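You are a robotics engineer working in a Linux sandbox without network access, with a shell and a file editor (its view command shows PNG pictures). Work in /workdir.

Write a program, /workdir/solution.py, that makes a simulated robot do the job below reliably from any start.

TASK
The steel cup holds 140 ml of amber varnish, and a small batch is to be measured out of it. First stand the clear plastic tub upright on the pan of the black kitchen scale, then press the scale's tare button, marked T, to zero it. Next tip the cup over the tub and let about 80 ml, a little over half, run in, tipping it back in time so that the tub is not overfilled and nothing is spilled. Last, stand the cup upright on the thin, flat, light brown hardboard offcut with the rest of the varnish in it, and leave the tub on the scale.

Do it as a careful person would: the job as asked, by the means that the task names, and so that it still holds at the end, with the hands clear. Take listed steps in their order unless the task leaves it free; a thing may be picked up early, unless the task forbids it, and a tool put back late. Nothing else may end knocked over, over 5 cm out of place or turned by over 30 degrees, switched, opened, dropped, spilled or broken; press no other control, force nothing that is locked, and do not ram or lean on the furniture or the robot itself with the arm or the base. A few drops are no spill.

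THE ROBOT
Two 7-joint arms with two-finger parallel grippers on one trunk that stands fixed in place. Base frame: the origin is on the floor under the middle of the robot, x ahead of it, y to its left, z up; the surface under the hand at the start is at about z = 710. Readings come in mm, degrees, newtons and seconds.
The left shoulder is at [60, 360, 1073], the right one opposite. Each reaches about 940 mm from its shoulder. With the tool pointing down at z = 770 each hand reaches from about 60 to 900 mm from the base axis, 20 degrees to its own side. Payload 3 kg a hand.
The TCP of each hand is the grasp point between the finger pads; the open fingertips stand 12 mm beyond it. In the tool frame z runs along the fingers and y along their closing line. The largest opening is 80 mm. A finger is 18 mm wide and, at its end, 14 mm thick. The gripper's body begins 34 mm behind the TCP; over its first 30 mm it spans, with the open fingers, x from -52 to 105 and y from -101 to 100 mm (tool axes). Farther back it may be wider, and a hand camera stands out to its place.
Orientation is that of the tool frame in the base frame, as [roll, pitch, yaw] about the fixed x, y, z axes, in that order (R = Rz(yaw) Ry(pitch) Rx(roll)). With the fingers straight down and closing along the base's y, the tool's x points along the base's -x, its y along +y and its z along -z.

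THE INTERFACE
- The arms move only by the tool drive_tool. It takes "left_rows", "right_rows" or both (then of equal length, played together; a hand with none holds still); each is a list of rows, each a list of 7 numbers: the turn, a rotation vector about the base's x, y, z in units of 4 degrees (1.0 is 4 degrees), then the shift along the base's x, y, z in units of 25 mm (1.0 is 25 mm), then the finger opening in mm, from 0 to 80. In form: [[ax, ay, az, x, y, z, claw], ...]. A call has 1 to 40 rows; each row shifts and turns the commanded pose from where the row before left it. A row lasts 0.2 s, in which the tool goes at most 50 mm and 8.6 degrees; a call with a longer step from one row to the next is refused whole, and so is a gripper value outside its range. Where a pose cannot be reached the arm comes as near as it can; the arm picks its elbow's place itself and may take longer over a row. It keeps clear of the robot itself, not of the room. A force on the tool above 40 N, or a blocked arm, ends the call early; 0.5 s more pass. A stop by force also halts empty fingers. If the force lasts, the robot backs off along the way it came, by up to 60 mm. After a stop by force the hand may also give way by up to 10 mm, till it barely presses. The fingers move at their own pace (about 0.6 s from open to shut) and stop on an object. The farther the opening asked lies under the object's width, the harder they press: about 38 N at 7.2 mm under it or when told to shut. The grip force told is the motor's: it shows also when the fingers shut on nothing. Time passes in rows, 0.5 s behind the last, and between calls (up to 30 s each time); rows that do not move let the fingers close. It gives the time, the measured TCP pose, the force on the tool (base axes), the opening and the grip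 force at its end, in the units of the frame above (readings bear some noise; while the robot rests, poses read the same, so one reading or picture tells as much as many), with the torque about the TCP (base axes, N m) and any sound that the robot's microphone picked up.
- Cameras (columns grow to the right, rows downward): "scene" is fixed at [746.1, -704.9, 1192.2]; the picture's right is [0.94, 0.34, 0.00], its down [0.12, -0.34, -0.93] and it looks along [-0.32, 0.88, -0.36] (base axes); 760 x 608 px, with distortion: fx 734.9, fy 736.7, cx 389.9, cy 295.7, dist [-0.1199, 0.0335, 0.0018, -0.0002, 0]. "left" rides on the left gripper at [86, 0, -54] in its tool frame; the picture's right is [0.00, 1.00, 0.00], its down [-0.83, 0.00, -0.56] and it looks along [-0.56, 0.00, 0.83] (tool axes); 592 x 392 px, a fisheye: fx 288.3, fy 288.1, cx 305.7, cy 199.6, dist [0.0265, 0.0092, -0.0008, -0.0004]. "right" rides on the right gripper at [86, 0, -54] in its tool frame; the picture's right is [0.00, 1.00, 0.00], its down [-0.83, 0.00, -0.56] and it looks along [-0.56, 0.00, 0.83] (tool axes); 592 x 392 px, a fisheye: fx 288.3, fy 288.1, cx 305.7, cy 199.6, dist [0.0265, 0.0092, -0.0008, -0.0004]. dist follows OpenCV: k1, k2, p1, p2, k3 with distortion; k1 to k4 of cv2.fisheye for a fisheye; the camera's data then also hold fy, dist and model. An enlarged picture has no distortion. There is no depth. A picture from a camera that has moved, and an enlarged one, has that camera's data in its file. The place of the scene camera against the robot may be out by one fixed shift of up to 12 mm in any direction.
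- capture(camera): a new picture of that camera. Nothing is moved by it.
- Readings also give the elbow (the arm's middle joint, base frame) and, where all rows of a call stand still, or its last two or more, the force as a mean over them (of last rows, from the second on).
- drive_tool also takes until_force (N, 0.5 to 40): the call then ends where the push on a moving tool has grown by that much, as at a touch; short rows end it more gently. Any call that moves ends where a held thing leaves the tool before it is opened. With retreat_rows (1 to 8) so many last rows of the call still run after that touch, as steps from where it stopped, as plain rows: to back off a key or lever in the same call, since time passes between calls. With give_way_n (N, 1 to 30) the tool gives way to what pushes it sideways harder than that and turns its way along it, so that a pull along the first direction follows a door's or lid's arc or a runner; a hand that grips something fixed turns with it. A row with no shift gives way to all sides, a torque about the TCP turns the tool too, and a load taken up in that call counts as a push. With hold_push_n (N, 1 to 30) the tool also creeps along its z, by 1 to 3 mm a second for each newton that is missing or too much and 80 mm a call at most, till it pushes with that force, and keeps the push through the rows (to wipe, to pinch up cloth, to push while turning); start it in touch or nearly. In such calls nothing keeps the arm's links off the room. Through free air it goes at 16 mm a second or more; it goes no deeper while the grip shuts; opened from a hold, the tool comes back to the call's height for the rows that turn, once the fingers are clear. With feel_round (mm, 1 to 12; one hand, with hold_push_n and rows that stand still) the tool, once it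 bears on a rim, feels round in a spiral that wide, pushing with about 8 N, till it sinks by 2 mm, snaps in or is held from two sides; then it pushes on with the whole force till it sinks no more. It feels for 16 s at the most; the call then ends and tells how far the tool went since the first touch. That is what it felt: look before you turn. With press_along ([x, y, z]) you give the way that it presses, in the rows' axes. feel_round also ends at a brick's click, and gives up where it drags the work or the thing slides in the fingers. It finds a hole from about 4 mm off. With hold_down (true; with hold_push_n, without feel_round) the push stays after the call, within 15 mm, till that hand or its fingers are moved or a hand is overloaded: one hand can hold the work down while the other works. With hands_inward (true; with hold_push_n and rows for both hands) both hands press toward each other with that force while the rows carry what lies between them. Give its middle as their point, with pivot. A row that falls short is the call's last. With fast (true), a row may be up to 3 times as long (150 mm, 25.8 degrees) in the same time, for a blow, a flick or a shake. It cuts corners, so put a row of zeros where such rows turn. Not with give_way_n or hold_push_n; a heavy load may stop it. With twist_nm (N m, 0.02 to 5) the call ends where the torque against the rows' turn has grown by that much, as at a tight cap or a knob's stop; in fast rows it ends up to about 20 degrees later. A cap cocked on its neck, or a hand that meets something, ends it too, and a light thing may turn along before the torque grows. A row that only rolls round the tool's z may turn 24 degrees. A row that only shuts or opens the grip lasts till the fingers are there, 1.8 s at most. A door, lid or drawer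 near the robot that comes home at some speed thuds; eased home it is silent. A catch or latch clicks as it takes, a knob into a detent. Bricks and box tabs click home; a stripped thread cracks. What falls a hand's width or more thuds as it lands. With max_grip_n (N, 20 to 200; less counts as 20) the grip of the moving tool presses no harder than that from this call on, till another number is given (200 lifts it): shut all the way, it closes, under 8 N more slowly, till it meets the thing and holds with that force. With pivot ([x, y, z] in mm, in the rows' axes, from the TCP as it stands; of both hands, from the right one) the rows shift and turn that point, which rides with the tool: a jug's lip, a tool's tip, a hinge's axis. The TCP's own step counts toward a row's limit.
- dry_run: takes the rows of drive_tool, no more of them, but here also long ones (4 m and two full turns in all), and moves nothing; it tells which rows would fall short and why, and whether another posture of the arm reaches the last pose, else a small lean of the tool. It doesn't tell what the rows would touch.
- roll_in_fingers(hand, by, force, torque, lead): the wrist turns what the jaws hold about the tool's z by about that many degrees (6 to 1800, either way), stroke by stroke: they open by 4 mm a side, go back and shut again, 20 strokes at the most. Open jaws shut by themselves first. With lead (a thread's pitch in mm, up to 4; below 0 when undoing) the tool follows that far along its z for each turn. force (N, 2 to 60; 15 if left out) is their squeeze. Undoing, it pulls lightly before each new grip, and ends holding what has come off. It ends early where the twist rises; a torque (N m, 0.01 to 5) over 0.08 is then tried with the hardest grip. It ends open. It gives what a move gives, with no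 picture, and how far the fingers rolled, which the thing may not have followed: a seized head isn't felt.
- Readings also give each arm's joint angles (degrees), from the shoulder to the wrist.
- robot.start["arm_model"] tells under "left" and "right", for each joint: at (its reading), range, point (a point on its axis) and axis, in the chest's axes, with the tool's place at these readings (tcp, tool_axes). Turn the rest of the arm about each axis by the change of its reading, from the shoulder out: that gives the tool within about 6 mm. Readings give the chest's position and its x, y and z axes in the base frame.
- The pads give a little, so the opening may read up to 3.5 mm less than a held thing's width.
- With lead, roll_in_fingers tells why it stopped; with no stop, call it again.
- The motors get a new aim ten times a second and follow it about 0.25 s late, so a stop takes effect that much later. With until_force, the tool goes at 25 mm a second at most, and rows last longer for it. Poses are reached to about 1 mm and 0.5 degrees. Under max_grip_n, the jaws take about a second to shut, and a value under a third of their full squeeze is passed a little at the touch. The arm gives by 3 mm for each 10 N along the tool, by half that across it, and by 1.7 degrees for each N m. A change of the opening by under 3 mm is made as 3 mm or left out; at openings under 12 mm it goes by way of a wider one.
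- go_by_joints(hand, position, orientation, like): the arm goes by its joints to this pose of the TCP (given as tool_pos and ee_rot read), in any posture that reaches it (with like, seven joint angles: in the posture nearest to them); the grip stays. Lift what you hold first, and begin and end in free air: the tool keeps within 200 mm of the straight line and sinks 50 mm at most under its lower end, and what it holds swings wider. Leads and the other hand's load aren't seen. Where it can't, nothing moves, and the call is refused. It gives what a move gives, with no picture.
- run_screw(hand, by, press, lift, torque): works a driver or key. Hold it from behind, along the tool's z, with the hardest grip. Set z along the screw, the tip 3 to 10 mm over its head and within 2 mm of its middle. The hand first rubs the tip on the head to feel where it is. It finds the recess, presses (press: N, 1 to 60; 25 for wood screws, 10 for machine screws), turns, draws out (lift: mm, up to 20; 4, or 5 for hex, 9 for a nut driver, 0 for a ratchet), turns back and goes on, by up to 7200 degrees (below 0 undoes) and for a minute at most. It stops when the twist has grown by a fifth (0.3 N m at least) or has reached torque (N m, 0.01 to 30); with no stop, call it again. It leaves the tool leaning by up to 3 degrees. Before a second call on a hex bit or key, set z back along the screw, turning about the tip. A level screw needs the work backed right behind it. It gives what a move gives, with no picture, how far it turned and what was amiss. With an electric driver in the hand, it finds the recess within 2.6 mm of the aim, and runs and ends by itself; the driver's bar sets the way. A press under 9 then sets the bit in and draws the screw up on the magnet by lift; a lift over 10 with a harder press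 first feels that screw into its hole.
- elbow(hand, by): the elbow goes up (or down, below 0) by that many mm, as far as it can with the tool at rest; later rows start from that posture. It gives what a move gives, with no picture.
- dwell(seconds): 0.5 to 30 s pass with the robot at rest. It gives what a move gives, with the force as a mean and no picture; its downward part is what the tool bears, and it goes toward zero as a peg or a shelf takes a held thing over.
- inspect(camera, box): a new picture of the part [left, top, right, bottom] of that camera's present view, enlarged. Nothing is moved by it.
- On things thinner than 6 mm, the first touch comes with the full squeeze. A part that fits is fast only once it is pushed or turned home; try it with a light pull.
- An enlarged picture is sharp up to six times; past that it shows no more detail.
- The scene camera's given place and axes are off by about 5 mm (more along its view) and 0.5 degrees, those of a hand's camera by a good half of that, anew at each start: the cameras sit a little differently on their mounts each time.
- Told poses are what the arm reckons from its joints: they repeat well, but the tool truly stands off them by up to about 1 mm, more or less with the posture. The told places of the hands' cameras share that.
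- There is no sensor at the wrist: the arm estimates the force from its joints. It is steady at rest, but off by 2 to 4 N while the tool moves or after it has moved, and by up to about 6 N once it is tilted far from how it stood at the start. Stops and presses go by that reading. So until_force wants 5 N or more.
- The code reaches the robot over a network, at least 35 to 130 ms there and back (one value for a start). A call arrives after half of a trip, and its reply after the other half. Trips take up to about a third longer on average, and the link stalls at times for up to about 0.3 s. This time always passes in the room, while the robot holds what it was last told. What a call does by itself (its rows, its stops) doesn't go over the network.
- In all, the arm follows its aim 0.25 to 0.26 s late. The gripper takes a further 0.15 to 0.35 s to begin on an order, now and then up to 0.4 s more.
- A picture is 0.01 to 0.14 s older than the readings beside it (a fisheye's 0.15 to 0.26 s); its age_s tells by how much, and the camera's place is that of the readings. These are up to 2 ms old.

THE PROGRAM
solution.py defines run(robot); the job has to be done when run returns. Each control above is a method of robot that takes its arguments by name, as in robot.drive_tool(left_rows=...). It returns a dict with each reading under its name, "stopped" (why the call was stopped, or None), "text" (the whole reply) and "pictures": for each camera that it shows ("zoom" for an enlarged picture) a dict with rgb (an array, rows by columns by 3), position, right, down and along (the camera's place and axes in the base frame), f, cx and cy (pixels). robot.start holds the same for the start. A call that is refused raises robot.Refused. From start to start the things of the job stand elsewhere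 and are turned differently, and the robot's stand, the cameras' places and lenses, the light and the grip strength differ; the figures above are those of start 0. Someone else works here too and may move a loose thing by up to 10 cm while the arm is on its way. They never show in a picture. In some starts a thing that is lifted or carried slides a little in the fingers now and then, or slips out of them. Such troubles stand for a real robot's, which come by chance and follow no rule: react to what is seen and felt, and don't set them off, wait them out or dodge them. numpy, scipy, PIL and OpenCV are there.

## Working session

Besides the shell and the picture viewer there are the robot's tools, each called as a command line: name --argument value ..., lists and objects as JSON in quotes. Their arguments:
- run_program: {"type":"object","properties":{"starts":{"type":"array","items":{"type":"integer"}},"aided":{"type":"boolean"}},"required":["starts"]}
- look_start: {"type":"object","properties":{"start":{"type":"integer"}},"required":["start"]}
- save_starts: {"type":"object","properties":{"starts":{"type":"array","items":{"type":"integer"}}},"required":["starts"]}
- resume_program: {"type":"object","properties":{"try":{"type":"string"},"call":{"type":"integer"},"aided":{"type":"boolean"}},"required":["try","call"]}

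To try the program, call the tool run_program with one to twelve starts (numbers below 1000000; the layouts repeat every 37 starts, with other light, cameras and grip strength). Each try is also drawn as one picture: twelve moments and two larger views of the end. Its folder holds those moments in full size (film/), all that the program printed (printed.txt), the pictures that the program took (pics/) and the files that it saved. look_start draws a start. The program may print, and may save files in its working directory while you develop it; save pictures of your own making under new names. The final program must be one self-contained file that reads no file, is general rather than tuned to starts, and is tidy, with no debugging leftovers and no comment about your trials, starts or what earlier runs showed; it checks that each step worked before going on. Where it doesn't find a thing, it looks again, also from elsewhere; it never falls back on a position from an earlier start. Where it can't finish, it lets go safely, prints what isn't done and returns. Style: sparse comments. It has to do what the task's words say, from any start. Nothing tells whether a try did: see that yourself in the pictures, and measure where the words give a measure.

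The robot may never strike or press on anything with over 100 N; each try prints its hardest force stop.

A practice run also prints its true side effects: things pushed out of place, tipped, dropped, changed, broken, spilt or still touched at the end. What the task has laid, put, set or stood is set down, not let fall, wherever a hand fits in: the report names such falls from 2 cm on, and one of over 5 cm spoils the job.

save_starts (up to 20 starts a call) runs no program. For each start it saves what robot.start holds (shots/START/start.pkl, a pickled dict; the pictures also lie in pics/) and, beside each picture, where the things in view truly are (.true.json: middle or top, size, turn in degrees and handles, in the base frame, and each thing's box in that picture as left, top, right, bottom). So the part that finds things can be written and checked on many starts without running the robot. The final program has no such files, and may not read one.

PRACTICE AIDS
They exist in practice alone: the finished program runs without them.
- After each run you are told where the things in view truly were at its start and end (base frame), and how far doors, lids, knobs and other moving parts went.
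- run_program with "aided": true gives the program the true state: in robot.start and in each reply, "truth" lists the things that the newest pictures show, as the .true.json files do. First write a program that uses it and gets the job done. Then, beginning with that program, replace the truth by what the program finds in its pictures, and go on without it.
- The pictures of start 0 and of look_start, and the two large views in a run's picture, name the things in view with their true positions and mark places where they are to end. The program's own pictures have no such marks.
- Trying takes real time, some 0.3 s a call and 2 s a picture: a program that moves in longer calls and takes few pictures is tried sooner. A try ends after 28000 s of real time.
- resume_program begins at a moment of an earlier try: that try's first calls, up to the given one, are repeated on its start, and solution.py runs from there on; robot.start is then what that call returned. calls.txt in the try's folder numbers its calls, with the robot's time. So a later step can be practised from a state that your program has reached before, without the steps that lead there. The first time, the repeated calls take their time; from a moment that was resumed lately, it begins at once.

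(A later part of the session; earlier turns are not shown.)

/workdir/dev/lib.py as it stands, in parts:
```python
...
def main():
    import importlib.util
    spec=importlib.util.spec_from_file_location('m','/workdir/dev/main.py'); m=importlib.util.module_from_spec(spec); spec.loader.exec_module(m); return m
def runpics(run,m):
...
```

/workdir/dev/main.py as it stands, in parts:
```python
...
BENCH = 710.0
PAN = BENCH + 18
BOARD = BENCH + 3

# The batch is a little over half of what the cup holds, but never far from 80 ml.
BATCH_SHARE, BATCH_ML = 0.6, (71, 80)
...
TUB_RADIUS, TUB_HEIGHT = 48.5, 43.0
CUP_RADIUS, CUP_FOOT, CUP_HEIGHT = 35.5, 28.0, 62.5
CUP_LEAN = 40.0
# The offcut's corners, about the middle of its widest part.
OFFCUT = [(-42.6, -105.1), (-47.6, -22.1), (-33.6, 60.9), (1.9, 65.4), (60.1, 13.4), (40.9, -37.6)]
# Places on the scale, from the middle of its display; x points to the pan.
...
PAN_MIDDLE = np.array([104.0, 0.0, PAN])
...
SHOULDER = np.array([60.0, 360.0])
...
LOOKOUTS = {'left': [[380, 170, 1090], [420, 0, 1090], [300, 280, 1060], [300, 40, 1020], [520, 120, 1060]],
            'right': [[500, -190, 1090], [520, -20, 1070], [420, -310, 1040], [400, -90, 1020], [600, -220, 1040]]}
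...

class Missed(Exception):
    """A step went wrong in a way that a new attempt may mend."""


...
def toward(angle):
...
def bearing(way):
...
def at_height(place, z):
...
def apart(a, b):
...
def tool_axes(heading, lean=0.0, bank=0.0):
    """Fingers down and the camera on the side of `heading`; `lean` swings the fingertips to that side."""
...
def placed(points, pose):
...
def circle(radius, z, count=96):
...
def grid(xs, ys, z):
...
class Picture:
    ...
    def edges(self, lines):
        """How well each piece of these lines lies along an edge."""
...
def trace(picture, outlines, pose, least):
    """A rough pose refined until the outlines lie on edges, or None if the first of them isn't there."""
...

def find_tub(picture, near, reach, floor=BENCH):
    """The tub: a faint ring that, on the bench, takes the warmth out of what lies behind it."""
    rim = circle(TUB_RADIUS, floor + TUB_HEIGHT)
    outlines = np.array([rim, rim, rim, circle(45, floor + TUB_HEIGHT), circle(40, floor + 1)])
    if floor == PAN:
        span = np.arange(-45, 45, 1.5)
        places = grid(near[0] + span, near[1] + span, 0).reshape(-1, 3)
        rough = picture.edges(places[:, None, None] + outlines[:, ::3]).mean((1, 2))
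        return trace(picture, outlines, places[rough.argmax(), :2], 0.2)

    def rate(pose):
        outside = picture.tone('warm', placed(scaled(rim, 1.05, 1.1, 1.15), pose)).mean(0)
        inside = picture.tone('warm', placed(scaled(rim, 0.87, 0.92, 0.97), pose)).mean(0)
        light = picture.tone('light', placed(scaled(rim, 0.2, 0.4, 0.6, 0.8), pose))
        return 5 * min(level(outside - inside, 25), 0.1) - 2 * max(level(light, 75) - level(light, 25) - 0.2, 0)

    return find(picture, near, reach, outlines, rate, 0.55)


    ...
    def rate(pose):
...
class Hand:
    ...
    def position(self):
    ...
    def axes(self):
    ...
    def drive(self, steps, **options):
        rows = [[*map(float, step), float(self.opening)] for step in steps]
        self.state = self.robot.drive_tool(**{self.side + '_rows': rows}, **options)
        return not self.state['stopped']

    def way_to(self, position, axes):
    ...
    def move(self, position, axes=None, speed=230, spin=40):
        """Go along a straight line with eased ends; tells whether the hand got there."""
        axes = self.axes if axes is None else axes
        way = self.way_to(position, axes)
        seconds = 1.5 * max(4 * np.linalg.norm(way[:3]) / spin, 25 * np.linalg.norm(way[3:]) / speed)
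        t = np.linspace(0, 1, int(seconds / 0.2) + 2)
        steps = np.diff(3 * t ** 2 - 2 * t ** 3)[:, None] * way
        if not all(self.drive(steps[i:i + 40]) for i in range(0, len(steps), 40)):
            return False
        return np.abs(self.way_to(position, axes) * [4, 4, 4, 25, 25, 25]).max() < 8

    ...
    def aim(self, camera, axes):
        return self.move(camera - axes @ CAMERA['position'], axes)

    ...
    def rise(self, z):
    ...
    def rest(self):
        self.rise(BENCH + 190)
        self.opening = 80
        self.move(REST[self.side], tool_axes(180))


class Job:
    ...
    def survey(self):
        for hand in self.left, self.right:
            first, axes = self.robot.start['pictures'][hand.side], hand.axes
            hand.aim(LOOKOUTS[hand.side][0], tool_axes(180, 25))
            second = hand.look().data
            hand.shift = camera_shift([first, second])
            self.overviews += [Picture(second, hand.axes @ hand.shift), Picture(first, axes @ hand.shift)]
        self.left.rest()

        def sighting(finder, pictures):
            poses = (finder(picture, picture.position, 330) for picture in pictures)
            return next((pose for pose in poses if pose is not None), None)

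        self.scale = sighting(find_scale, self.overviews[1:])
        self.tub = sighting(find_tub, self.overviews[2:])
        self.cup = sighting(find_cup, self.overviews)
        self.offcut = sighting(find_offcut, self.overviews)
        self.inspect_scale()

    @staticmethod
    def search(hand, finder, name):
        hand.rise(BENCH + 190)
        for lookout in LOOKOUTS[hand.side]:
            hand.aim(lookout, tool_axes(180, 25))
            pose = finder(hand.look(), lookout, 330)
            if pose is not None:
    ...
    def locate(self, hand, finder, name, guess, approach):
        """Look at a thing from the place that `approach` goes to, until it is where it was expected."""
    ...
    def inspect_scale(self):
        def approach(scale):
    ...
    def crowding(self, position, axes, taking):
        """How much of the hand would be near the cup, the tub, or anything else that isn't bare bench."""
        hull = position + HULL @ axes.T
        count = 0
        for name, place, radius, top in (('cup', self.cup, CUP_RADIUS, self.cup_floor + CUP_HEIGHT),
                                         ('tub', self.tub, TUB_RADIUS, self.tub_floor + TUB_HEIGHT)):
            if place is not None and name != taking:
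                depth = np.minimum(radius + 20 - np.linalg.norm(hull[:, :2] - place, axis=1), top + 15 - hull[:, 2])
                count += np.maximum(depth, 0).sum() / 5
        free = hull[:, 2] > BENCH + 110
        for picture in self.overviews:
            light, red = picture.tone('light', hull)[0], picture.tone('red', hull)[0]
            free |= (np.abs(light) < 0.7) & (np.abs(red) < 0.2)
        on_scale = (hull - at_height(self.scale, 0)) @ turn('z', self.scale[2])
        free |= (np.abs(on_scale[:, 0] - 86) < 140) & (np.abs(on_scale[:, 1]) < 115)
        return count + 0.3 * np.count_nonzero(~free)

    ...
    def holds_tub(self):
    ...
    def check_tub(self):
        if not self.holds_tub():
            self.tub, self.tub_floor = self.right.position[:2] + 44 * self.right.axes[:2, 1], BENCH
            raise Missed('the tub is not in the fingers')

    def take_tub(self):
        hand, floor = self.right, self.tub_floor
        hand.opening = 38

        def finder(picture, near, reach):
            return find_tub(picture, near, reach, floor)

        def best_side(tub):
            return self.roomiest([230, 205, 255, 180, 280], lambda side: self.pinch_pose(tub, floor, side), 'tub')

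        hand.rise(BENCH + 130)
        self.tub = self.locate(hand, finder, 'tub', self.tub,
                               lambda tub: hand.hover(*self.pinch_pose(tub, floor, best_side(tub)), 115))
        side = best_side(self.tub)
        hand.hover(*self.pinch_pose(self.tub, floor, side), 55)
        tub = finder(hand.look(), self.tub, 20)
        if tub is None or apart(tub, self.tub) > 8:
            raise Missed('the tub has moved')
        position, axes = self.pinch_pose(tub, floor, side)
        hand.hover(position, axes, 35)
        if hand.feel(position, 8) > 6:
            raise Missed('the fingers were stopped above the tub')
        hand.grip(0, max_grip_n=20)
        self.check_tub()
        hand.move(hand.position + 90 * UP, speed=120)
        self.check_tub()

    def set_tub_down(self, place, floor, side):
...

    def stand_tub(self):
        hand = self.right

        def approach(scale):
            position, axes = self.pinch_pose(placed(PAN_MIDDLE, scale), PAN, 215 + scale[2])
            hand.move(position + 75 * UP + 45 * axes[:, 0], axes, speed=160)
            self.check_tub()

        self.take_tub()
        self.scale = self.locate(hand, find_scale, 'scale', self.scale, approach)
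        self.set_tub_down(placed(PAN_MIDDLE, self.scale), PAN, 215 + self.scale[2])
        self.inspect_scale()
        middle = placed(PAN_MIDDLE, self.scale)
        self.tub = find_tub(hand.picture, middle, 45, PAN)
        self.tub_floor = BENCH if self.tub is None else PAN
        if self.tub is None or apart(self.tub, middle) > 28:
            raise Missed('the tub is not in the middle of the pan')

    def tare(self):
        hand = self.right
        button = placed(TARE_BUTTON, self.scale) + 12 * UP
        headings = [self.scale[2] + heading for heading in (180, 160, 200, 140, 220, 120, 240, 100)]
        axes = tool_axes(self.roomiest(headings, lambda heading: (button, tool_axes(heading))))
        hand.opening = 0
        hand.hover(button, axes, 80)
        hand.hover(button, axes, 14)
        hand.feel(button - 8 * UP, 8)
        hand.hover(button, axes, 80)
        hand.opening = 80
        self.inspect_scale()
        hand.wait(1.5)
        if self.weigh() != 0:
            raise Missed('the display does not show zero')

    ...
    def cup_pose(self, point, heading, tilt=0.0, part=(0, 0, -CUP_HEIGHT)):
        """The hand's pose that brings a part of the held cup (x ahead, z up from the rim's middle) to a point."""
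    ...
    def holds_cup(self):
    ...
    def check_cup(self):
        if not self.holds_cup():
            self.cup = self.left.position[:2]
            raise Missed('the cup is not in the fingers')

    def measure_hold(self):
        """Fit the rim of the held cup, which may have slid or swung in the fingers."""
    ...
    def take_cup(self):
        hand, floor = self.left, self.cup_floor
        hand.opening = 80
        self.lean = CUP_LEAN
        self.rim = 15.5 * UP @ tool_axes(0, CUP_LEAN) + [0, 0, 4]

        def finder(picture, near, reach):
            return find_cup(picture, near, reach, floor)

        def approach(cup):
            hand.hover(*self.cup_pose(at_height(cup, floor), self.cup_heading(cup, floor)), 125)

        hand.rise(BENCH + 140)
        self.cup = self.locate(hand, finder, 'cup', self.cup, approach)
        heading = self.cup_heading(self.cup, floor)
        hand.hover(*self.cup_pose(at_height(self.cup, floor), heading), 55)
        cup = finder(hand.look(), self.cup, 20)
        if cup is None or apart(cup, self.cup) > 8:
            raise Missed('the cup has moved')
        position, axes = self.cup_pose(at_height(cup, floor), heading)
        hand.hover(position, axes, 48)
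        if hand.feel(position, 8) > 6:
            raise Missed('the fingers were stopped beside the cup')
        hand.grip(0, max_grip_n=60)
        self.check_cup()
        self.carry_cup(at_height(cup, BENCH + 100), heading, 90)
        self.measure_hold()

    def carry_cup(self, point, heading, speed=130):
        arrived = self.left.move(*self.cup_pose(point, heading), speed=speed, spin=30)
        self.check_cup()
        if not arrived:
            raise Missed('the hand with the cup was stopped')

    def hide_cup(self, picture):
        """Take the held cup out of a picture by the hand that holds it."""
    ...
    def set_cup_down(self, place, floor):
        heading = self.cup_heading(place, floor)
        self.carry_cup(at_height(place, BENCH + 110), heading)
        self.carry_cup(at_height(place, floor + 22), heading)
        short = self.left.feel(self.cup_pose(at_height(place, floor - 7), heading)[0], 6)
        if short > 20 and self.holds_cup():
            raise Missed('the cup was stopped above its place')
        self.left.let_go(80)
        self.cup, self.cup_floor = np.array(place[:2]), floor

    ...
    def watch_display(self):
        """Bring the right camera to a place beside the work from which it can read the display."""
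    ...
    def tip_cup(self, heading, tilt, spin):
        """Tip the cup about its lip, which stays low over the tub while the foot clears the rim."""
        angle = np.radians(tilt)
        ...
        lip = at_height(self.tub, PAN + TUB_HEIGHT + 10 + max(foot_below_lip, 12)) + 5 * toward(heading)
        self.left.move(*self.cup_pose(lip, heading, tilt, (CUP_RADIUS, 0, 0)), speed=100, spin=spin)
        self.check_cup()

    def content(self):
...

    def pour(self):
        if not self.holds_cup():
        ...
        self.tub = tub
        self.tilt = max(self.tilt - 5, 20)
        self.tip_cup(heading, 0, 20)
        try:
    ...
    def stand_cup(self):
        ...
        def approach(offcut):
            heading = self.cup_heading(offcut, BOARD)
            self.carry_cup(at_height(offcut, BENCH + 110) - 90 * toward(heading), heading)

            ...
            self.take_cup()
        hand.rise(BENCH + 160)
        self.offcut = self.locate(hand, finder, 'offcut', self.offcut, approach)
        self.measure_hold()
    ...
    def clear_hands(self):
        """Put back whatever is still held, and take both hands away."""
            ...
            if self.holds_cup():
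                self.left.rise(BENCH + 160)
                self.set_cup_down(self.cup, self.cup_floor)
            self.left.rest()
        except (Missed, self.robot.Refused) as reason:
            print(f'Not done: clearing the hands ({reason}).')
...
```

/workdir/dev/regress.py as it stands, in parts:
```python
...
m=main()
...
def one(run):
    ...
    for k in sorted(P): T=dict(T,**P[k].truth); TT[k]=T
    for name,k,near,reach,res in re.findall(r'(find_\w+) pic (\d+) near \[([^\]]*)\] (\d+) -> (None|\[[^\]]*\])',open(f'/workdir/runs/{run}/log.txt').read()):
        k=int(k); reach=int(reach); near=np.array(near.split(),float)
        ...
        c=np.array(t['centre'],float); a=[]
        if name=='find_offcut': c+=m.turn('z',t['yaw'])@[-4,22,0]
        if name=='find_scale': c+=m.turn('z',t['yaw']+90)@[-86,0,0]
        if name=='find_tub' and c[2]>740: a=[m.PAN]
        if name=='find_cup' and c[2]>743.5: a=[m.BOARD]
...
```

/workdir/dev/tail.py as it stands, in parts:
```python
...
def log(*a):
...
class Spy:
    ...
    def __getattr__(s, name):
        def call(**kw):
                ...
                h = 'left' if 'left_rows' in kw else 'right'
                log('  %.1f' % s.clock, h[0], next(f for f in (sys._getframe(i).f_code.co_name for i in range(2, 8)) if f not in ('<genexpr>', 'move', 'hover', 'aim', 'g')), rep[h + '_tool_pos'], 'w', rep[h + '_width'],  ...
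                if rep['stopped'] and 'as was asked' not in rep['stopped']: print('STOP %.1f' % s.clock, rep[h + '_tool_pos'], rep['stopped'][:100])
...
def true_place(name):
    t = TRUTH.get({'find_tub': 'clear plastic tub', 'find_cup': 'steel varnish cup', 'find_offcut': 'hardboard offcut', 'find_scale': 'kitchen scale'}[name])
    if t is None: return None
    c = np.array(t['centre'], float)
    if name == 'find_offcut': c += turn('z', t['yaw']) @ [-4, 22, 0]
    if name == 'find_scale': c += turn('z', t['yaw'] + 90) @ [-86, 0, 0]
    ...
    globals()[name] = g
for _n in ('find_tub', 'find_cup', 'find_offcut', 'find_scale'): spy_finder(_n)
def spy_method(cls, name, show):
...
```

View /tmp/a.jpg

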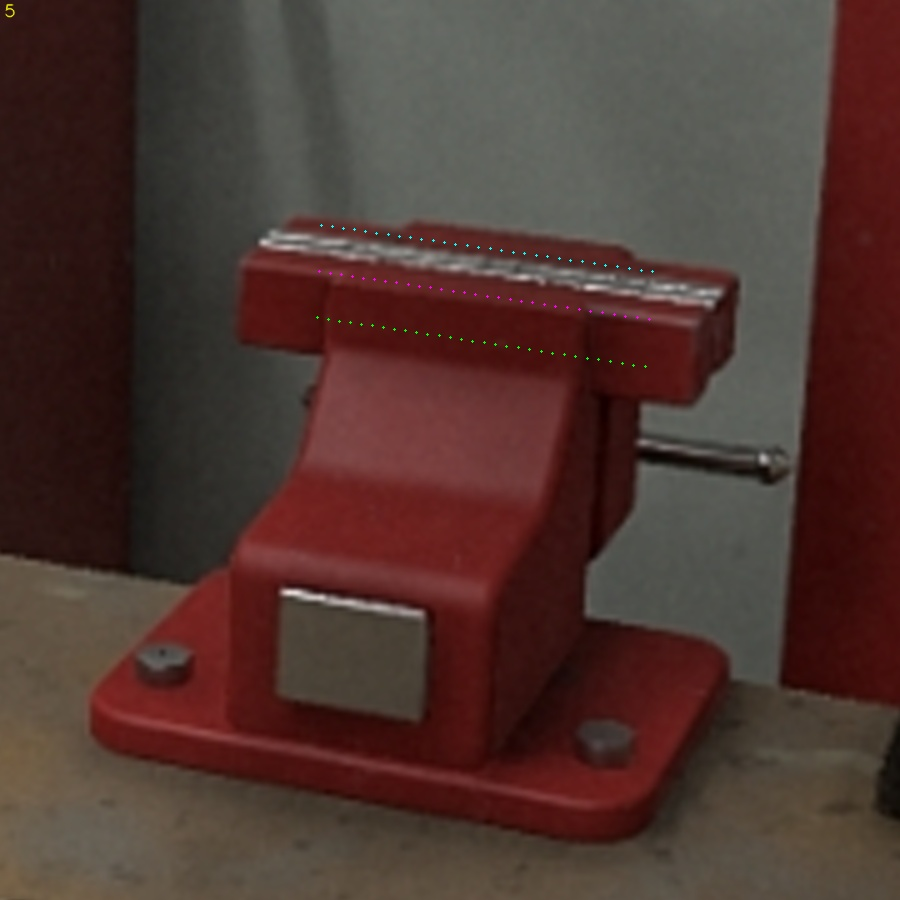

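```bash
cd /workdir && sed -n '/    def inspect_scale/,/    def weigh/p' dev/main.py && python3 - <<'EOF'
s=open('dev/main.py').read()
def rep(a,b,n=1):
    global s
    assert s.count(a)==n,(s.count(a),a)
    s=s.replace(a,b)
def between(a,b,new):
    global s
    i=s.index(a); j=s.index(b,i); s=s[:i]+new+s[j:]
rep("BOARD = BENCH + 3\n","BOARD = BENCH + 3\nCLEAR = BENCH + 145\n")
rep('''# The offcut's corners, about the middle of its widest part.
OFFCUT = [(-42.6, -105.1), (-47.6, -22.1), (-33.6, 60.9), (1.9, 65.4), (60.1, 13.4), (40.9, -37.6)]''',
'''# The offcut's corners, about its middle.
OFFCUT = [(-42.6, -92.1), (-47.6, -9.1), (-33.6, 73.9), (1.9, 78.4), (60.1, 26.4), (40.9, -24.6)]''')
rep("class Missed(Exception):","class Missed(Failed):")
between("def find_tub(","    def rate(pose):",'''def tub_outlines(floor):
    rim = circle(TUB_RADIUS, floor + TUB_HEIGHT)
    return np.array([rim, rim, rim, circle(45, floor + TUB_HEIGHT), circle(40, floor + 1)])


def find_tub_on_pan(picture, near, reach):
    outlines, span = tub_outlines(PAN), np.arange(-min(reach, 48), min(reach, 48), 1.5)
    places = grid(near[0] + span, near[1] + span, 0).reshape(-1, 3)
    rough = picture.edges(places[:, None, None] + outlines[:, ::3]).mean((1, 2))
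    return trace(picture, outlines, places[rough.argmax(), :2], 0.2)


def find_tub(picture, near, reach):
    """The tub on the bench: a faint ring that takes the warmth out of what lies behind it."""
    outlines = tub_outlines(BENCH)
    rim = outlines[0]

''')
rep('''        self.state = self.robot.drive_tool(**{self.side + '_rows': rows}, **options)
        return not self.state['stopped']
''','''        self.state = self.robot.drive_tool(**{self.side + '_rows': rows}, **options)
''')
rep('''        if not all(self.drive(steps[i:i + 40]) for i in range(0, len(steps), 40)):
            return False
''','''        for first in range(0, len(steps), 40):
            self.drive(steps[first:first + 40])
            if self.state['stopped']:
                raise Missed(f'the {self.side} hand was stopped or lost its load')
''')
rep("        return self.move(camera - axes","        self.move(camera - axes")
rep('''        self.rise(BENCH + 190)
        self.opening = 80
''','''        self.rise(CLEAR + 45)
        self.opening = 80
''')
rep('''        self.offcut = sighting(find_offcut, self.overviews)
        self.inspect_scale()

    @staticmethod
    def search(hand, finder, name):
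        hand.rise(BENCH + 190)
        for lookout in LOOKOUTS[hand.side]:
            hand.aim(lookout, tool_axes(180, 25))
''','''        self.offcut = sighting(find_offcut, self.overviews)

    def search(self, hand, finder, name):
        hand.rise(CLEAR + 50)
        for lookout in LOOKOUTS[hand.side]:
            hand.aim(lookout, tool_axes(180, self.lean if hand is self.left else 25))
''')
rep("free = hull[:, 2] > BENCH + 110","free = hull[:, 2] > CLEAR - 20")
rep('''            self.tub, self.tub_floor = self.right.position[:2] + 44 * self.right.axes[:2, 1], BENCH
''','')
rep('''            self.cup = self.left.position[:2]
''','')
rep('''        hand.opening = 38

        def finder(picture, near, reach):
            return find_tub(picture, near, reach, floor)
''','''        finder = find_tub_on_pan if floor == PAN else find_tub
        hand.opening = 38
''')
rep("        hand.rise(BENCH + 130)\n","        hand.rise(CLEAR)\n")
between("    def stand_tub(self):","        hand = self.right\n\n        def approach(scale):",'''    def tub_is_placed(self):
        self.inspect_scale()
        middle = placed(PAN_MIDDLE, self.scale)
        tub = find_tub_on_pan(self.right.picture, middle, 48)
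        if tub is None:
            self.tub_floor = BENCH
            return False
        self.tub, self.tub_floor = tub, PAN
        return apart(tub, middle) < 25

    def stand_tub(self):
''')
between("        self.take_tub()\n        self.scale = self.locate(","    def tare(",'''        if not self.holds_tub():
            if self.tub_is_placed():
                return
            self.take_tub()
        self.scale = self.locate(hand, find_scale, 'scale', self.scale, approach)
        self.set_tub_down(placed(PAN_MIDDLE, self.scale), PAN, 215 + self.scale[2])
        if not self.tub_is_placed():
            raise Missed('the tub is not in the middle of the pan')

''')
rep("        hand.rise(BENCH + 140)\n        self.cup = self.locate","        hand.rise(CLEAR)\n        self.cup = self.locate")
rep("raise Missed('the hand with the cup was stopped')","raise Missed('the hand with the cup fell short')")
rep("        self.carry_cup(at_height(place, BENCH + 110), heading)\n","        self.carry_cup(at_height(place, CLEAR), heading)\n")
rep('''        self.left.move(*self.cup_pose(lip, heading, tilt, (CUP_RADIUS, 0, 0)), speed=100, spin=spin)
        self.check_cup()
''','''        arrived = self.left.move(*self.cup_pose(lip, heading, tilt, (CUP_RADIUS, 0, 0)), speed=100, spin=spin)
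        self.check_cup()
        if not arrived:
            raise Missed('the lip of the cup is not over the tub')
''')
between("    def pour(self):","        self.tilt = max(self.tilt - 5, 20)",'''    def approach_tub(self, heading):
        for distance in 75, 115, 55:
            self.carry_cup(at_height(self.tub, BENCH + 100) - distance * toward(heading), heading)
            self.watch_display()
            if self.grams < -3:
                self.clear_hands()
                self.stand_tub()
                self.tare()
                raise Missed('the tub had left the pan')
            self.measure_hold()
            tub = find_tub_on_pan(self.hide_cup(self.left.picture), placed(PAN_MIDDLE, self.scale), 48)
            if tub is not None:
                self.tub = tub
                return
        raise Missed('the tub is not seen on the pan')

    def pour(self):
        if not self.holds_cup():
            self.right.rest()
            self.take_cup()
        heading = bearing(self.tub - SHOULDER) - 80
        self.approach_tub(heading)
''')
rep("at_height(offcut, BENCH + 110) - 90 * toward(heading)","at_height(offcut, CLEAR) - 105 * toward(heading)")
rep("        hand.rise(BENCH + 160)\n        self.offcut","        hand.rise(CLEAR + 50)\n        self.offcut")
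rep("                    hand.rise(BENCH + 140)\n","                    hand.rise(CLEAR)\n")
rep("self.left.rise(BENCH + 160)","self.left.rise(CLEAR + 50)")
rep("except (Missed, self.robot.Refused) as reason:","except (Failed, self.robot.Refused) as reason:")
open('dev/main.py','w').write(s)
s=open('dev/tail.py').read()
s=s.replace("[-4, 22, 0]","[-4, 9, 0]").replace("{'find_tub': 'clear plastic tub',","{'find_tub': 'clear plastic tub', 'find_tub_on_pan': 'clear plastic tub',").replace("for _n in ('find_tub',","for _n in ('find_tub_on_pan', 'find_tub',")
s=s.replace("('<genexpr>', 'move',","('<genexpr>', 'drive', 'move',")
open('dev/tail.py','w').write(s)
s=open('dev/regress.py').read()
s=s.replace("[-4,22,0]","[-4,9,0]").replace("NAMES={","NAMES={'find_tub_on_pan': 'clear plastic tub',").replace("if name=='find_tub' and c[2]>740: a=[m.PAN]","if name=='find_tub' and c[2]>740: name='find_tub_on_pan'")
open('dev/regress.py','w').write(s)
EOF
cat dev/main.py dev/tail.py > solution.py; python3 -m pyflakes dev/main.py 2>&1 | head; grep -n "BENCH + [0-9]" dev/main.py
```

```text
    def inspect_scale(self):
        def approach(scale):
            self.right.rise(BENCH + 130)
            self.right.aim(placed([-45, -25, PAN + 230], scale), tool_axes(180 + scale[2], 5))

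        self.scale = self.locate(self.right, find_scale, 'scale', self.scale, approach)

    def weigh(self, patience=8):
python3.13: No module named pyflakes
16:PAN = BENCH + 18
17:BOARD = BENCH + 3
18:CLEAR = BENCH + 145
406:        if self.position[2] < BENCH + 90:
490:            self.right.rise(BENCH + 130)
686:        self.carry_cup(at_height(cup, BENCH + 100), heading, 90)
768:            self.carry_cup(at_height(self.tub, BENCH + 100) - distance * toward(heading), heading)
```

```bash
cd /workdir && sed -i 's/self.right.rise(BENCH + 130)/self.right.rise(CLEAR)/; s/            if self.grams < -3:/            if self.grams < -3 and not self.tilt:/' dev/main.py && wc -l dev/main.py && cat dev/main.py dev/tail.py > solution.py && cat > dev/sum.sh <<'EOF'
#!/bin/bash
# usage: sum.sh RUNPREFIX : compact log summary
for d in /workdir/runs/$1*; do python3 - "$d" <<'PY'
import sys,re
d=sys.argv[1]; L=open(d+'/log.txt').read()
errs={}
for n,reach,e in re.findall(r'(find_\w+) pic \d+ near \[[^\]]*\] (\d+) -> \[[^\]]*\] err \[([^\]]*)\]',L):
    if reach!='330': errs.setdefault(n[5:],[]).append(sum(float(x)**2 for x in e.split())**.5)
none=re.findall(r'(find_\w+) pic (\d+) near \[[^\]]*\] (130|20|48) -> None',L)
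print(d.split('/')[-1],{k:round(max(v),1) for k,v in errs.items()},'none',[(a[5:],b) for a,b,c in none],'trace',re.findall(r'trace (\S+)',L),'room',re.findall(r'roomiest \((\d)',L))
print('   hold',[(a.replace(' ',''),b,c) for a,b,c in re.findall(r'measure_hold \(array\(\[([^\]]*)\]\), np.float64\(([^)]*)\), .*?(\d+|None)\]\)',L)],'tilt',re.findall(r'update_grams \(([^,]*),',L)[-1:],'unread',len(re.findall(r'weigh \(None',L)),re.findall(r'MISSED.*',L))
PY
done
EOF
chmod +x dev/sum.sh
```

```text
873 dev/main.py
```

run_program --starts '[10,16,22,29,31,32]' --aided true

```text
start 10: the program ran to its end; ended at 223 s after 184 calls; force stops 0; side effects: none; picture: runs/015_start10/film.png
truly, at the start (base frame, mm): clear plastic tub middle [461.0, -138.0, 732.0], turned 130.0 degrees; kitchen scale pan top [718.0, 120.0, 728.0], turned -90.0 degrees; kitchen scale tare button middle [614.0, 65.0, 729.0], slid to -0.0 (shut 0.0, open 2.0); steel varnish cup middle [533.0, 17.0, 742.0], turned -12.0 degrees; hardboard offcut middle [319.0, 297.0, 712.0], turned 58.0 degrees; vice jaw middle [532.0, 400.0, 780.0], slid to 0.0 (shut 0.0, open 80.0); kitchen scale middle [700.0, 120.0, 719.0], turned -90.0 degrees; vice screw bar middle [532.0, 475.0, 756.0], turned to 0.0 degrees (shut 0.0, open 200.0); paint brush middle [780.0, 360.0, 718.0], turned -177.0 degrees; cotton rag middle [573.0, -383.0, 715.0], its own corners [[658.0, -283.0, 711.0], [481.0, -289.0, 714.0], [482.0, -481.0, 713.0], [665.0, -479.0, 712.0]], 87% lying open; soldering station switch middle [743.0, -262.0, 744.0], turned to -22.0 degrees (shut -22.0, open 22.0); lid middle [900.0, 110.0, 829.0], turned -90.0 degrees; soldering iron middle [727.0, -105.0, 752.0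], turned 180.0 degrees; reel of solder middle [685.0, -15.0, 725.0], turned -180.0 degrees; soldering iron rest middle [740.0, -105.0, 737.0], turned 180.0 degrees; soldering station middle [820.0, -230.0, 752.0], turned 180.0 degrees
truly, at the end (base frame, mm): clear plastic tub middle [714.0, 117.0, 750.0], turned 117.0 degrees; kitchen scale pan top [718.0, 120.0, 728.0], turned -90.0 degrees; kitchen scale tare button middle [614.0, 65.0, 729.0], slid to -0.0 (shut 0.0, open 2.0); steel varnish cup middle [311.0, 295.0, 745.0], turned 9.0 degrees; hardboard offcut middle [319.0, 297.0, 712.0], turned 58.0 degrees; vice jaw middle [532.0, 400.0, 780.0], slid to 0.0 (shut 0.0, open 80.0); vice screw bar middle [532.0, 475.0, 756.0], turned to 0.0 degrees (shut 0.0, open 200.0); cotton rag middle [573.0, -383.0, 715.0], its own corners [[658.0, -283.0, 711.0], [481.0, -289.0, 714.0], [482.0, -481.0, 713.0], [665.0, -479.0, 712.0]], 87% lying open; lab oven heat dial middle [572.0, 790.0, 972.0], turned to -0.0 degrees (shut 0.0, open 270.0); red test prod middle [655.0, -460.0, 718.0], turned 180.0 degrees; wire brush middle [548.0, -688.0, 724.0], turned -94.0 degrees; growler switch middle [668.0, -696.0, 744.0], turned to -22.0 degrees (shut -22.0, open 22.0)
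truly, parts that move: kitchen scale tare button slides from 0 (shut) to 2 (open) mm: -0 at the start, -0 to 1.4 on the way, -0 at the end; vice jaw slides from 0 (shut) to 80 (open) mm: 0 at the start, 0 to 0 on the way, 0 at the end; vice screw bar turns from 0 (shut) to 200 (open) degrees: 0 at the start, 0 to 0 on the way, 0 at the end; soldering station switch turns from -22 (shut) to 22 (open) degrees: -22 at the start, -22 to -22 on the way, -22 at the end; lab oven heat dial turns from 0 (shut) to 270 (open) degrees: -0 at the start, -0 to -0 on the way, -0 at the end; growler switch turns from -22 (shut) to 22 (open) degrees: -22 at the start, -22 to -22 on the way, -22 at the end
Done: the tub holds 92 g, about 71 ml.

start 16: the program ran to its end; ended at 220 s after 183 calls; force stops 0; side effects: none; picture: runs/015_start16/film.png
truly, at the start (base frame, mm): clear plastic tub middle [495.0, -281.0, 732.0], turned -14.0 degrees; kitchen scale pan top [718.0, 20.0, 728.0], turned -90.0 degrees; kitchen scale tare button middle [614.0, -35.0, 729.0], slid to -0.0 (shut 0.0, open 2.0); steel varnish cup middle [495.0, -37.0, 742.0], turned 113.0 degrees; hardboard offcut middle [361.0, 244.0, 712.0], turned 57.0 degrees; vice jaw middle [532.0, 300.0, 780.0], slid to 0.0 (shut 0.0, open 80.0); soldering iron middle [727.0, -205.0, 752.0], turned 180.0 degrees; soldering station switch middle [743.0, -362.0, 744.0], turned to -22.0 degrees (shut -22.0, open 22.0); soldering iron rest middle [740.0, -205.0, 737.0], turned 180.0 degrees; soldering station middle [820.0, -330.0, 752.0], turned 180.0 degrees; reel of solder middle [685.0, -115.0, 725.0], turned -180.0 degrees; vice screw bar middle [532.0, 375.0, 756.0], turned to 0.0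 degrees (shut 0.0, open 200.0); kitchen scale middle [700.0, 20.0, 719.0], turned -90.0 degrees; cotton rag middle [573.0, -483.0, 715.0], its own corners [[658.0, -383.0, 711.0], [481.0, -389.0, 714.0], [482.0, -581.0, 713.0], [665.0, -579.0, 712.0]], 87% lying open; paint brush middle [780.0, 260.0, 718.0], turned -177.0 degrees; lid middle [900.0, 10.0, 829.0], turned -90.0 degrees
truly, at the end (base frame, mm): clear plastic tub middle [716.0, 17.0, 750.0], turned -30.0 degrees; kitchen scale pan top [718.0, 20.0, 728.0], turned -90.0 degrees; kitchen scale tare button middle [614.0, -35.0, 729.0], slid to -0.0 (shut 0.0, open 2.0); steel varnish cup middle [353.0, 242.0, 745.0], turned 102.0 degrees; hardboard offcut middle [361.0, 244.0, 712.0], turned 57.0 degrees; vice screw bar middle [532.0, 375.0, 756.0], turned to 0.0 degrees (shut 0.0, open 200.0); vice jaw middle [532.0, 300.0, 780.0], slid to 0.0 (shut 0.0, open 80.0); lab oven heat dial middle [572.0, 690.0, 972.0], turned to -0.0 degrees (shut 0.0, open 270.0); cotton rag middle [573.0, -483.0, 715.0], its own corners [[658.0, -383.0, 711.0], [481.0, -389.0, 714.0], [482.0, -581.0, 713.0], [665.0, -579.0, 712.0]], 87% lying open; red test prod middle [655.0, -560.0, 718.0], turned 180.0 degrees; soldering station switch middle [743.0, -362.0, 744.0], turned to -22.0 degrees (shut -22.0, open 22.0)
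truly, parts that move: kitchen scale tare button slides from 0 (shut) to 2 (open) mm: -0 at the start, -0 to 1.5 on the way, -0 at the end; vice jaw slides from 0 (shut) to 80 (open) mm: 0 at the start, 0 to 0 on the way, 0 at the end; soldering station switch turns from -22 (shut) to 22 (open) degrees: -22 at the start, -22 to -22 on the way, -22 at the end; vice screw bar turns from 0 (shut) to 200 (open) degrees: 0 at the start, 0 to 0 on the way, 0 at the end; lab oven heat dial turns from 0 (shut) to 270 (open) degrees: -0 at the start, -0 to -0 on the way, -0 at the end
Done: the tub holds 92 g, about 71 ml.

start 22: the program ran to its end; ended at 135 s after 99 calls; force stops 0; side effects: none; picture: runs/015_start22/film.png
truly, at the start (base frame, mm): clear plastic tub middle [524.0, -217.0, 732.0], turned -19.0 degrees; kitchen scale pan top [718.0, 70.0, 728.0], turned -90.0 degrees; kitchen scale tare button middle [614.0, 15.0, 729.0], slid to -0.0 (shut 0.0, open 2.0); steel varnish cup middle [474.0, -26.0, 742.0], turned -122.0 degrees; hardboard offcut middle [261.0, -39.0, 712.0], turned 18.0 degrees; vice jaw middle [532.0, 350.0, 780.0], slid to 0.0 (shut 0.0, open 80.0); cotton rag middle [573.0, -433.0, 715.0], its own corners [[658.0, -333.0, 711.0], [481.0, -339.0, 714.0], [482.0, -531.0, 713.0], [664.0, -529.0, 712.0]], 87% lying open; soldering station switch middle [743.0, -312.0, 744.0], turned to -22.0 degrees (shut -22.0, open 22.0); red test prod middle [655.0, -510.0, 718.0], turned 180.0 degrees; paint brush middle [780.0, 310.0, 718.0], turned -177.0 degrees; vice screw bar middle [532.0, 425.0, 756.0], turned to 0.0 degrees (shut 0.0, open 200.0); kitchen scale middle [700.0, 70.0, 719.0], turned -90.0 degrees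; lid middle [900.0, 60.0, 829.0], turned -90.0 degrees; soldering station middle [820.0, -280.0, 752.0], turned 180.0 degrees; soldering iron middle [727.0, -155.0, 752.0], turned 180.0 degrees; soldering iron rest middle [740.0, -155.0, 737.0], turned 180.0 degrees
truly, at the end (base frame, mm): clear plastic tub middle [828.0, -25.0, 741.0], turned 22.0 degrees; kitchen scale pan top [718.0, 70.0, 728.0], turned -90.0 degrees; kitchen scale tare button middle [614.0, 15.0, 729.0], slid to -0.0 (shut 0.0, open 2.0); steel varnish cup middle [673.0, 125.0, 760.0], turned -158.0 degrees; hardboard offcut middle [261.0, -39.0, 712.0], turned 18.0 degrees; vice jaw middle [532.0, 350.0, 780.0], slid to 0.0 (shut 0.0, open 80.0); vice screw bar middle [532.0, 425.0, 756.0], turned to 0.0 degrees (shut 0.0, open 200.0); cotton rag middle [573.0, -433.0, 715.0], its own corners [[658.0, -333.0, 711.0], [481.0, -339.0, 714.0], [482.0, -531.0, 713.0], [664.0, -529.0, 712.0]], 87% lying open; lab oven heat dial middle [572.0, 740.0, 972.0], turned to -0.0 degrees (shut 0.0, open 270.0); red test prod middle [655.0, -510.0, 718.0], turned 180.0 degrees; wire brush middle [548.0, -739.0, 724.0], turned -94.0 degrees
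truly, parts that move: kitchen scale tare button slides from 0 (shut) to 2 (open) mm: -0 at the start, -0 to 1.4 on the way, -0 at the end; vice jaw slides from 0 (shut) to 80 (open) mm: 0 at the start, 0 to 0 on the way, 0 at the end; soldering station switch turns from -22 (shut) to 22 (open) degrees: -22 at the start, -22 to -22 on the way, -22 at the end; vice screw bar turns from 0 (shut) to 200 (open) degrees: 0 at the start, 0 to 0 on the way, 0 at the end; lab oven heat dial turns from 0 (shut) to 270 (open) degrees: -0 at the start, -0 to -0 on the way, -0 at the end
MISSED: the tub has moved
STOP 104.3 [707.7, 124.1, 879.9] stopped in row 15 (left hand): the held thing left the tool; the commanded pose is now the measured 
MISSED: the left hand was stopped or lost its load
Not done: pouring the varnish, standing the cup on the offcut (the cup was not found).

start 29: the program ran to its end; ended at 241 s after 200 calls; force stops 0; side effects: none; picture: runs/015_start29/film.png
truly, at the start (base frame, mm): clear plastic tub middle [545.0, -226.0, 732.0], turned 164.0 degrees; kitchen scale pan top [718.0, 20.0, 728.0], turned -90.0 degrees; kitchen scale tare button middle [614.0, -35.0, 729.0], slid to -0.0 (shut 0.0, open 2.0); steel varnish cup middle [506.0, -40.0, 742.0], turned -81.0 degrees; hardboard offcut middle [239.0, 230.0, 712.0], turned 178.0 degrees; vice jaw middle [532.0, 300.0, 780.0], slid to 0.0 (shut 0.0, open 80.0); vice screw bar middle [532.0, 375.0, 756.0], turned to 0.0 degrees (shut 0.0, open 200.0); paint brush middle [780.0, 260.0, 718.0], turned -177.0 degrees; soldering station switch middle [743.0, -362.0, 744.0], turned to -22.0 degrees (shut -22.0, open 22.0); soldering iron middle [727.0, -205.0,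 752.0], turned 180.0 degrees; soldering station middle [820.0, -330.0, 752.0], turned 180.0 degrees; soldering iron rest middle [740.0, -205.0, 737.0], turned 180.0 degrees; reel of solder middle [685.0, -115.0, 725.0], turned 180.0 degrees; kitchen scale middle [700.0, 20.0, 719.0], turned -90.0 degrees; cotton rag middle [573.0, -483.0, 715.0], its own corners [[658.0, -383.0, 711.0], [481.0, -389.0, 714.0], [482.0, -581.0, 713.0], [664.0, -579.0, 712.0]], 87% lying open; lid middle [900.0, 10.0, 829.0], turned -90.0 degrees
truly, at the end (base frame, mm): clear plastic tub middle [715.0, 18.0, 750.0], turned 149.0 degrees; kitchen scale pan top [718.0, 20.0, 728.0], turned -90.0 degrees; kitchen scale tare button middle [614.0, -35.0, 729.0], slid to -0.0 (shut 0.0, open 2.0); steel varnish cup middle [242.0, 221.0, 745.0], turned -129.0 degrees; hardboard offcut middle [239.0, 230.0, 712.0], turned 178.0 degrees; vice screw bar middle [532.0, 375.0, 756.0], turned to 0.0 degrees (shut 0.0, open 200.0); vice jaw middle [532.0, 300.0, 780.0], slid to 0.0 (shut 0.0, open 80.0); cotton rag middle [573.0, -483.0, 715.0], its own corners [[658.0, -383.0, 711.0], [481.0, -389.0, 714.0], [482.0, -581.0, 713.0], [664.0, -579.0, 712.0]], 87% lying open; red test prod middle [655.0, -560.0, 718.0], turned 180.0 degrees; soldering station switch middle [743.0, -362.0, 744.0], turned to -22.0 degrees (shut -22.0, open 22.0)
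truly, parts that move: kitchen scale tare button slides from 0 (shut) to 2 (open) mm: -0 at the start, -0 to 1.5 on the way, -0 at the end; vice jaw slides from 0 (shut) to 80 (open) mm: 0 at the start, 0 to 0 on the way, 0 at the end; vice screw bar turns from 0 (shut) to 200 (open) degrees: 0 at the start, 0 to 0 on the way, 0 at the end; soldering station switch turns from -22 (shut) to 22 (open) degrees: -22 at the start, -22 to -22 on the way, -22 at the end
Done: the tub holds 93 g, about 72 ml.

start 31: the program ran to its end; ended at 217 s after 183 calls; force stops 0; side effects: none; picture: runs/015_start31/film.png
truly, at the start (base frame, mm): clear plastic tub middle [523.0, -134.0, 732.0], turned -4.0 degrees; kitchen scale pan top [718.0, 20.0, 728.0], turned -90.0 degrees; kitchen scale tare button middle [614.0, -35.0, 729.0], slid to -0.0 (shut 0.0, open 2.0); steel varnish cup middle [533.0, -25.0, 742.0], turned -74.0 degrees; hardboard offcut middle [365.0, 119.0, 712.0], turned -103.0 degrees; vice jaw middle [532.0, 300.0, 780.0], slid to 0.0 (shut 0.0, open 80.0); soldering station switch middle [743.0, -362.0, 744.0], turned to -22.0 degrees (shut -22.0, open 22.0); vice screw bar middle [532.0, 375.0, 756.0], turned to 0.0 degrees (shut 0.0, open 200.0); soldering iron middle [727.0, -205.0, 752.0], turned 180.0 degrees; soldering iron rest middle [740.0, -205.0, 737.0], turned 180.0 degrees; cotton rag middle [573.0, -483.0, 715.0], its own corners [[658.0, -383.0, 711.0], [481.0, -389.0, 714.0], [482.0, -581.0, 713.0], [664.0, -579.0, 712.0]], 87% lying open; soldering station middle [820.0, -330.0, 752.0], turned 180.0 degrees; reel of solder middle [685.0, -115.0, 725.0], turned 180.0 degrees; paint brush middle [780.0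, 260.0, 718.0], turned -177.0 degrees; kitchen scale middle [700.0, 20.0, 719.0], turned -90.0 degrees; red test prod middle [655.0, -560.0, 718.0], turned 180.0 degrees
truly, at the end (base frame, mm): clear plastic tub middle [714.0, 16.0, 750.0], turned -18.0 degrees; kitchen scale pan top [718.0, 20.0, 728.0], turned -90.0 degrees; kitchen scale tare button middle [614.0, -35.0, 729.0], slid to -0.0 (shut 0.0, open 2.0); steel varnish cup middle [371.0, 120.0, 745.0], turned -71.0 degrees; hardboard offcut middle [365.0, 119.0, 712.0], turned -103.0 degrees; vice screw bar middle [532.0, 375.0, 756.0], turned to 0.0 degrees (shut 0.0, open 200.0); vice jaw middle [532.0, 300.0, 780.0], slid to 0.0 (shut 0.0, open 80.0); cotton rag middle [573.0, -483.0, 715.0], its own corners [[658.0, -383.0, 711.0], [481.0, -389.0, 714.0], [482.0, -581.0, 713.0], [664.0, -579.0, 712.0]], 87% lying open; red test prod middle [655.0, -560.0, 718.0], turned 180.0 degrees; soldering station switch middle [743.0, -362.0, 744.0], turned to -22.0 degrees (shut -22.0, open 22.0)
truly, parts that move: kitchen scale tare button slides from 0 (shut) to 2 (open) mm: -0 at the start, -0 to 1.5 on the way, -0 at the end; vice jaw slides from 0 (shut) to 80 (open) mm: 0 at the start, 0 to 0 on the way, 0 at the end; soldering station switch turns from -22 (shut) to 22 (open) degrees: -22 at the start, -22 to -22 on the way, -22 at the end; vice screw bar turns from 0 (shut) to 200 (open) degrees: 0 at the start, 0 to 0 on the way, 0 at the end; lab oven heat dial turns from 0 (shut) to 270 (open) degrees: -0 at the start, -0 to -0 on the way, -0 at the end
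Done: the tub holds 92 g, about 71 ml.

start 32: the program ran to its end; ended at 258 s after 221 calls; force stops 7, the hardest at 40 N; side effects: none; picture: runs/015_start32/film.png
truly, at the start (base frame, mm): clear plastic tub middle [519.0, -252.0, 732.0], turned -70.0 degrees; kitchen scale pan top [718.0, 70.0, 728.0], turned -90.0 degrees; kitchen scale tare button middle [614.0, 15.0, 729.0], slid to -0.0 (shut 0.0, open 2.0); steel varnish cup middle [444.0, -19.0, 742.0], turned -9.0 degrees; hardboard offcut middle [368.0, 270.0, 712.0], turned -33.0 degrees; vice jaw middle [532.0, 350.0, 780.0], slid to 0.0 (shut 0.0, open 80.0); cotton rag middle [573.0, -433.0, 715.0], its own corners [[658.0, -333.0, 711.0], [481.0, -339.0, 714.0], [482.0, -531.0, 713.0], [664.0, -529.0, 712.0]], 87% lying open; vice screw bar middle [532.0, 425.0, 756.0], turned to 0.0 degrees (shut 0.0, open 200.0); soldering station switch middle [743.0, -312.0, 744.0], turned to -22.0 degrees (shut -22.0, open 22.0); paint brush middle [780.0, 310.0, 718.0], turned -177.0 degrees; soldering iron middle [727.0, -155.0, 752.0], turned 180.0 degrees; soldering iron rest middle [740.0, -155.0, 737.0], turned 180.0 degrees; reel of solder middle [685.0, -65.0, 725.0], turned 180.0 degrees; red test prod middle [655.0, -510.0, 718.0], turned 180.0 degrees; soldering station middle [820.0, -280.0, 752.0], turned 180.0 degrees; kitchen scale middle [700.0, 70.0, 719.0], turned -90.0 degrees
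truly, at the end (base frame, mm): clear plastic tub middle [715.0, 70.0, 750.0], turned -81.0 degrees; kitchen scale pan top [718.0, 70.0, 728.0], turned -90.0 degrees; kitchen scale tare button middle [614.0, 15.0, 729.0], slid to -0.0 (shut 0.0, open 2.0); steel varnish cup middle [370.0, 280.0, 745.0], turned -37.0 degrees; hardboard offcut middle [368.0, 270.0, 712.0], turned -33.0 degrees; vice jaw middle [532.0, 350.0, 780.0], slid to 0.0 (shut 0.0, open 80.0); vice screw bar middle [532.0, 425.0, 756.0], turned to 0.0 degrees (shut 0.0, open 200.0); cotton rag middle [573.0, -433.0, 715.0], its own corners [[658.0, -333.0, 711.0], [481.0, -339.0, 714.0], [482.0, -531.0, 713.0], [664.0, -529.0, 712.0]], 87% lying open; red test prod middle [655.0, -510.0, 718.0], turned 180.0 degrees; wire brush middle [548.0, -739.0, 724.0], turned -94.0 degrees
truly, parts that move: kitchen scale tare button slides from 0 (shut) to 2 (open) mm: -0 at the start, -0 to 1.4 on the way, -0 at the end; vice jaw slides from 0 (shut) to 80 (open) mm: 0 at the start, 0 to 0 on the way, 0 at the end; vice screw bar turns from 0 (shut) to 200 (open) degrees: 0 at the start, 0 to 0 on the way, 0 at the end; soldering station switch turns from -22 (shut) to 22 (open) degrees: -22 at the start, -22 to -22 on the way, -22 at the end
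STOP 198.8 [366.1, 280.1, 770.0] stopped in row 5 (left hand): the force on the tool passed its limit at 40 N (the readings are from 
STOP 201.6 [378.3, 286.4, 799.3] stopped in row 3 (left hand): the force on the tool passed its limit at 40 N (the readings are from 
MISSED: the left hand was stopped or lost its load
STOP 219.6 [425.4, 309.0, 833.4] stopped in row 3 (left hand): the force on the tool passed its limit at 40 N (the readings are from 
MISSED: the left hand was stopped or lost its load
STOP 226.9 [426.0, 307.5, 833.5] stopped in row 3 (left hand): the force on the tool passed its limit at 40 N (the readings are from 
MISSED: the left hand was stopped or lost its load
STOP 234.4 [425.9, 307.6, 833.4] stopped in row 3 (left hand): the force on the tool passed its limit at 40 N (the readings are from 
MISSED: the left hand was stopped or lost its load
STOP 242.7 [425.8, 307.3, 833.5] stopped in row 3 (left hand): the force on the tool passed its limit at 40 N (the readings are from 
MISSED: the left hand was stopped or lost its load
STOP 250.0 [425.2, 307.2, 833.4] stopped in row 3 (left hand): the force on the tool passed its limit at 40 N (the readings are from 
MISSED: the left hand was stopped or lost its load
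Not done: standing the cup on the offcut (the left hand was stopped or lost its load).
```

```bash
cd /workdir && dev/sum.sh 015
```

```text
015_start10 {'scale': 1.7, 'tub': 2.1, 'tub_on_pan': 2.9, 'cup': 0.8, 'offcut': 3.9} none [('tub_on_pan', '2')] trace ['0.03', '0.66', '0.47', '0.26'] room ['0', '0', '0', '0', '0', '0', '0']
   hold [('10.5,0.1,-9.3', '39.5', '1'), ('10.6,0.1,-9.3', '40.4', '1'), ('10.7,0.1,-9.6', '39.5', '1')] tilt ['65.3'] unread 0 []
015_start16 {'scale': 2.9, 'tub': 1.7, 'tub_on_pan': 2.2, 'cup': 1.3, 'offcut': 3.7} none [('tub_on_pan', '2')] trace ['0.08', '0.77', '0.27', '0.39'] room ['0', '0', '4', '0', '0', '1', '1']
   hold [('10.9,-0.,-8.7', '39.2', '1'), ('11.1,-0.1,-9.1', '38.7', '1'), ('13.5,-0.6,-9.3', '39.3', '2')] tilt ['62.5'] unread 0 []
015_start22 {'scale': 3.3, 'tub': 2.7, 'tub_on_pan': 3.1, 'cup': 0.5} none [('tub_on_pan', '2'), ('tub', '4'), ('tub_on_pan', '5'), ('cup', '15')] trace ['0.11', '-0.11', '0.92'] room ['0', '0', '0', '0', '0', '0', '0', '0', '0']
   hold [('-3.5,0.7,9.7', '41.6', '5')] tilt [] unread 0 ['MISSED the tub has moved', 'MISSED the left hand was stopped or lost its load']
015_start29 {'scale': 1.7, 'tub': 1.7, 'tub_on_pan': 1.9, 'cup': 1.8, 'offcut': 0.2} none [('tub_on_pan', '2')] trace ['-0.01', '0.53', '0.31', '0.46'] room ['0', '0', '4', '0', '0', '2', '2']
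   hold [('11.6,0.1,-10.1', '41.0', '1'), ('11.6,0.1,-10.1', '40.6', '1'), ('14.5,0.4,-11.5', '39.2', '3')] tilt ['67.4'] unread 0 []
015_start31 {'scale': 1.5, 'tub': 1.5, 'tub_on_pan': 1.7, 'cup': 1.8, 'offcut': 2.9} none [('tub_on_pan', '2')] trace ['0.05', '0.83', '0.28', '0.15'] room ['0', '0', '0', '0', '0', '0', '0']
   hold [('10.,-0.2,-10.5', '39.3', '0'), ('10.1,-0.3,-10.4', '40.4', '1'), ('10.1,-0.2,-10.6', '39.5', '1')] tilt ['64.4'] unread 0 []
015_start32 {'scale': 2.2, 'tub': 2.5, 'tub_on_pan': 2.6, 'cup': 2.9, 'offcut': 5.8} none [('tub_on_pan', '2'), ('cup', '15')] trace ['0.05', '0.85', '0.34'] room ['0', '0', '0', '0', '0', '2', '2', '0', '2', '2', '2', '2', '2', '2', '2', '2', '2', '2']
   hold [('10.6,-0.2,-9.7', '38.8', '0'), ('10.6,-0.2,-9.8', '38.7', '2'), ('10.8,-0.1,-10.', '38.2', '1')] tilt ['63.6'] unread 0 ['MISSED the left hand was stopped or lost its load', 'MISSED the left hand was stopped or lost its load', 'MISSED the left hand was stopped or lost its load', 'MISSED the left hand was stopped or lost its load', 'MISSED the left hand was stopped or lost its load', 'MISSED the left hand was stopped or lost its load']
```

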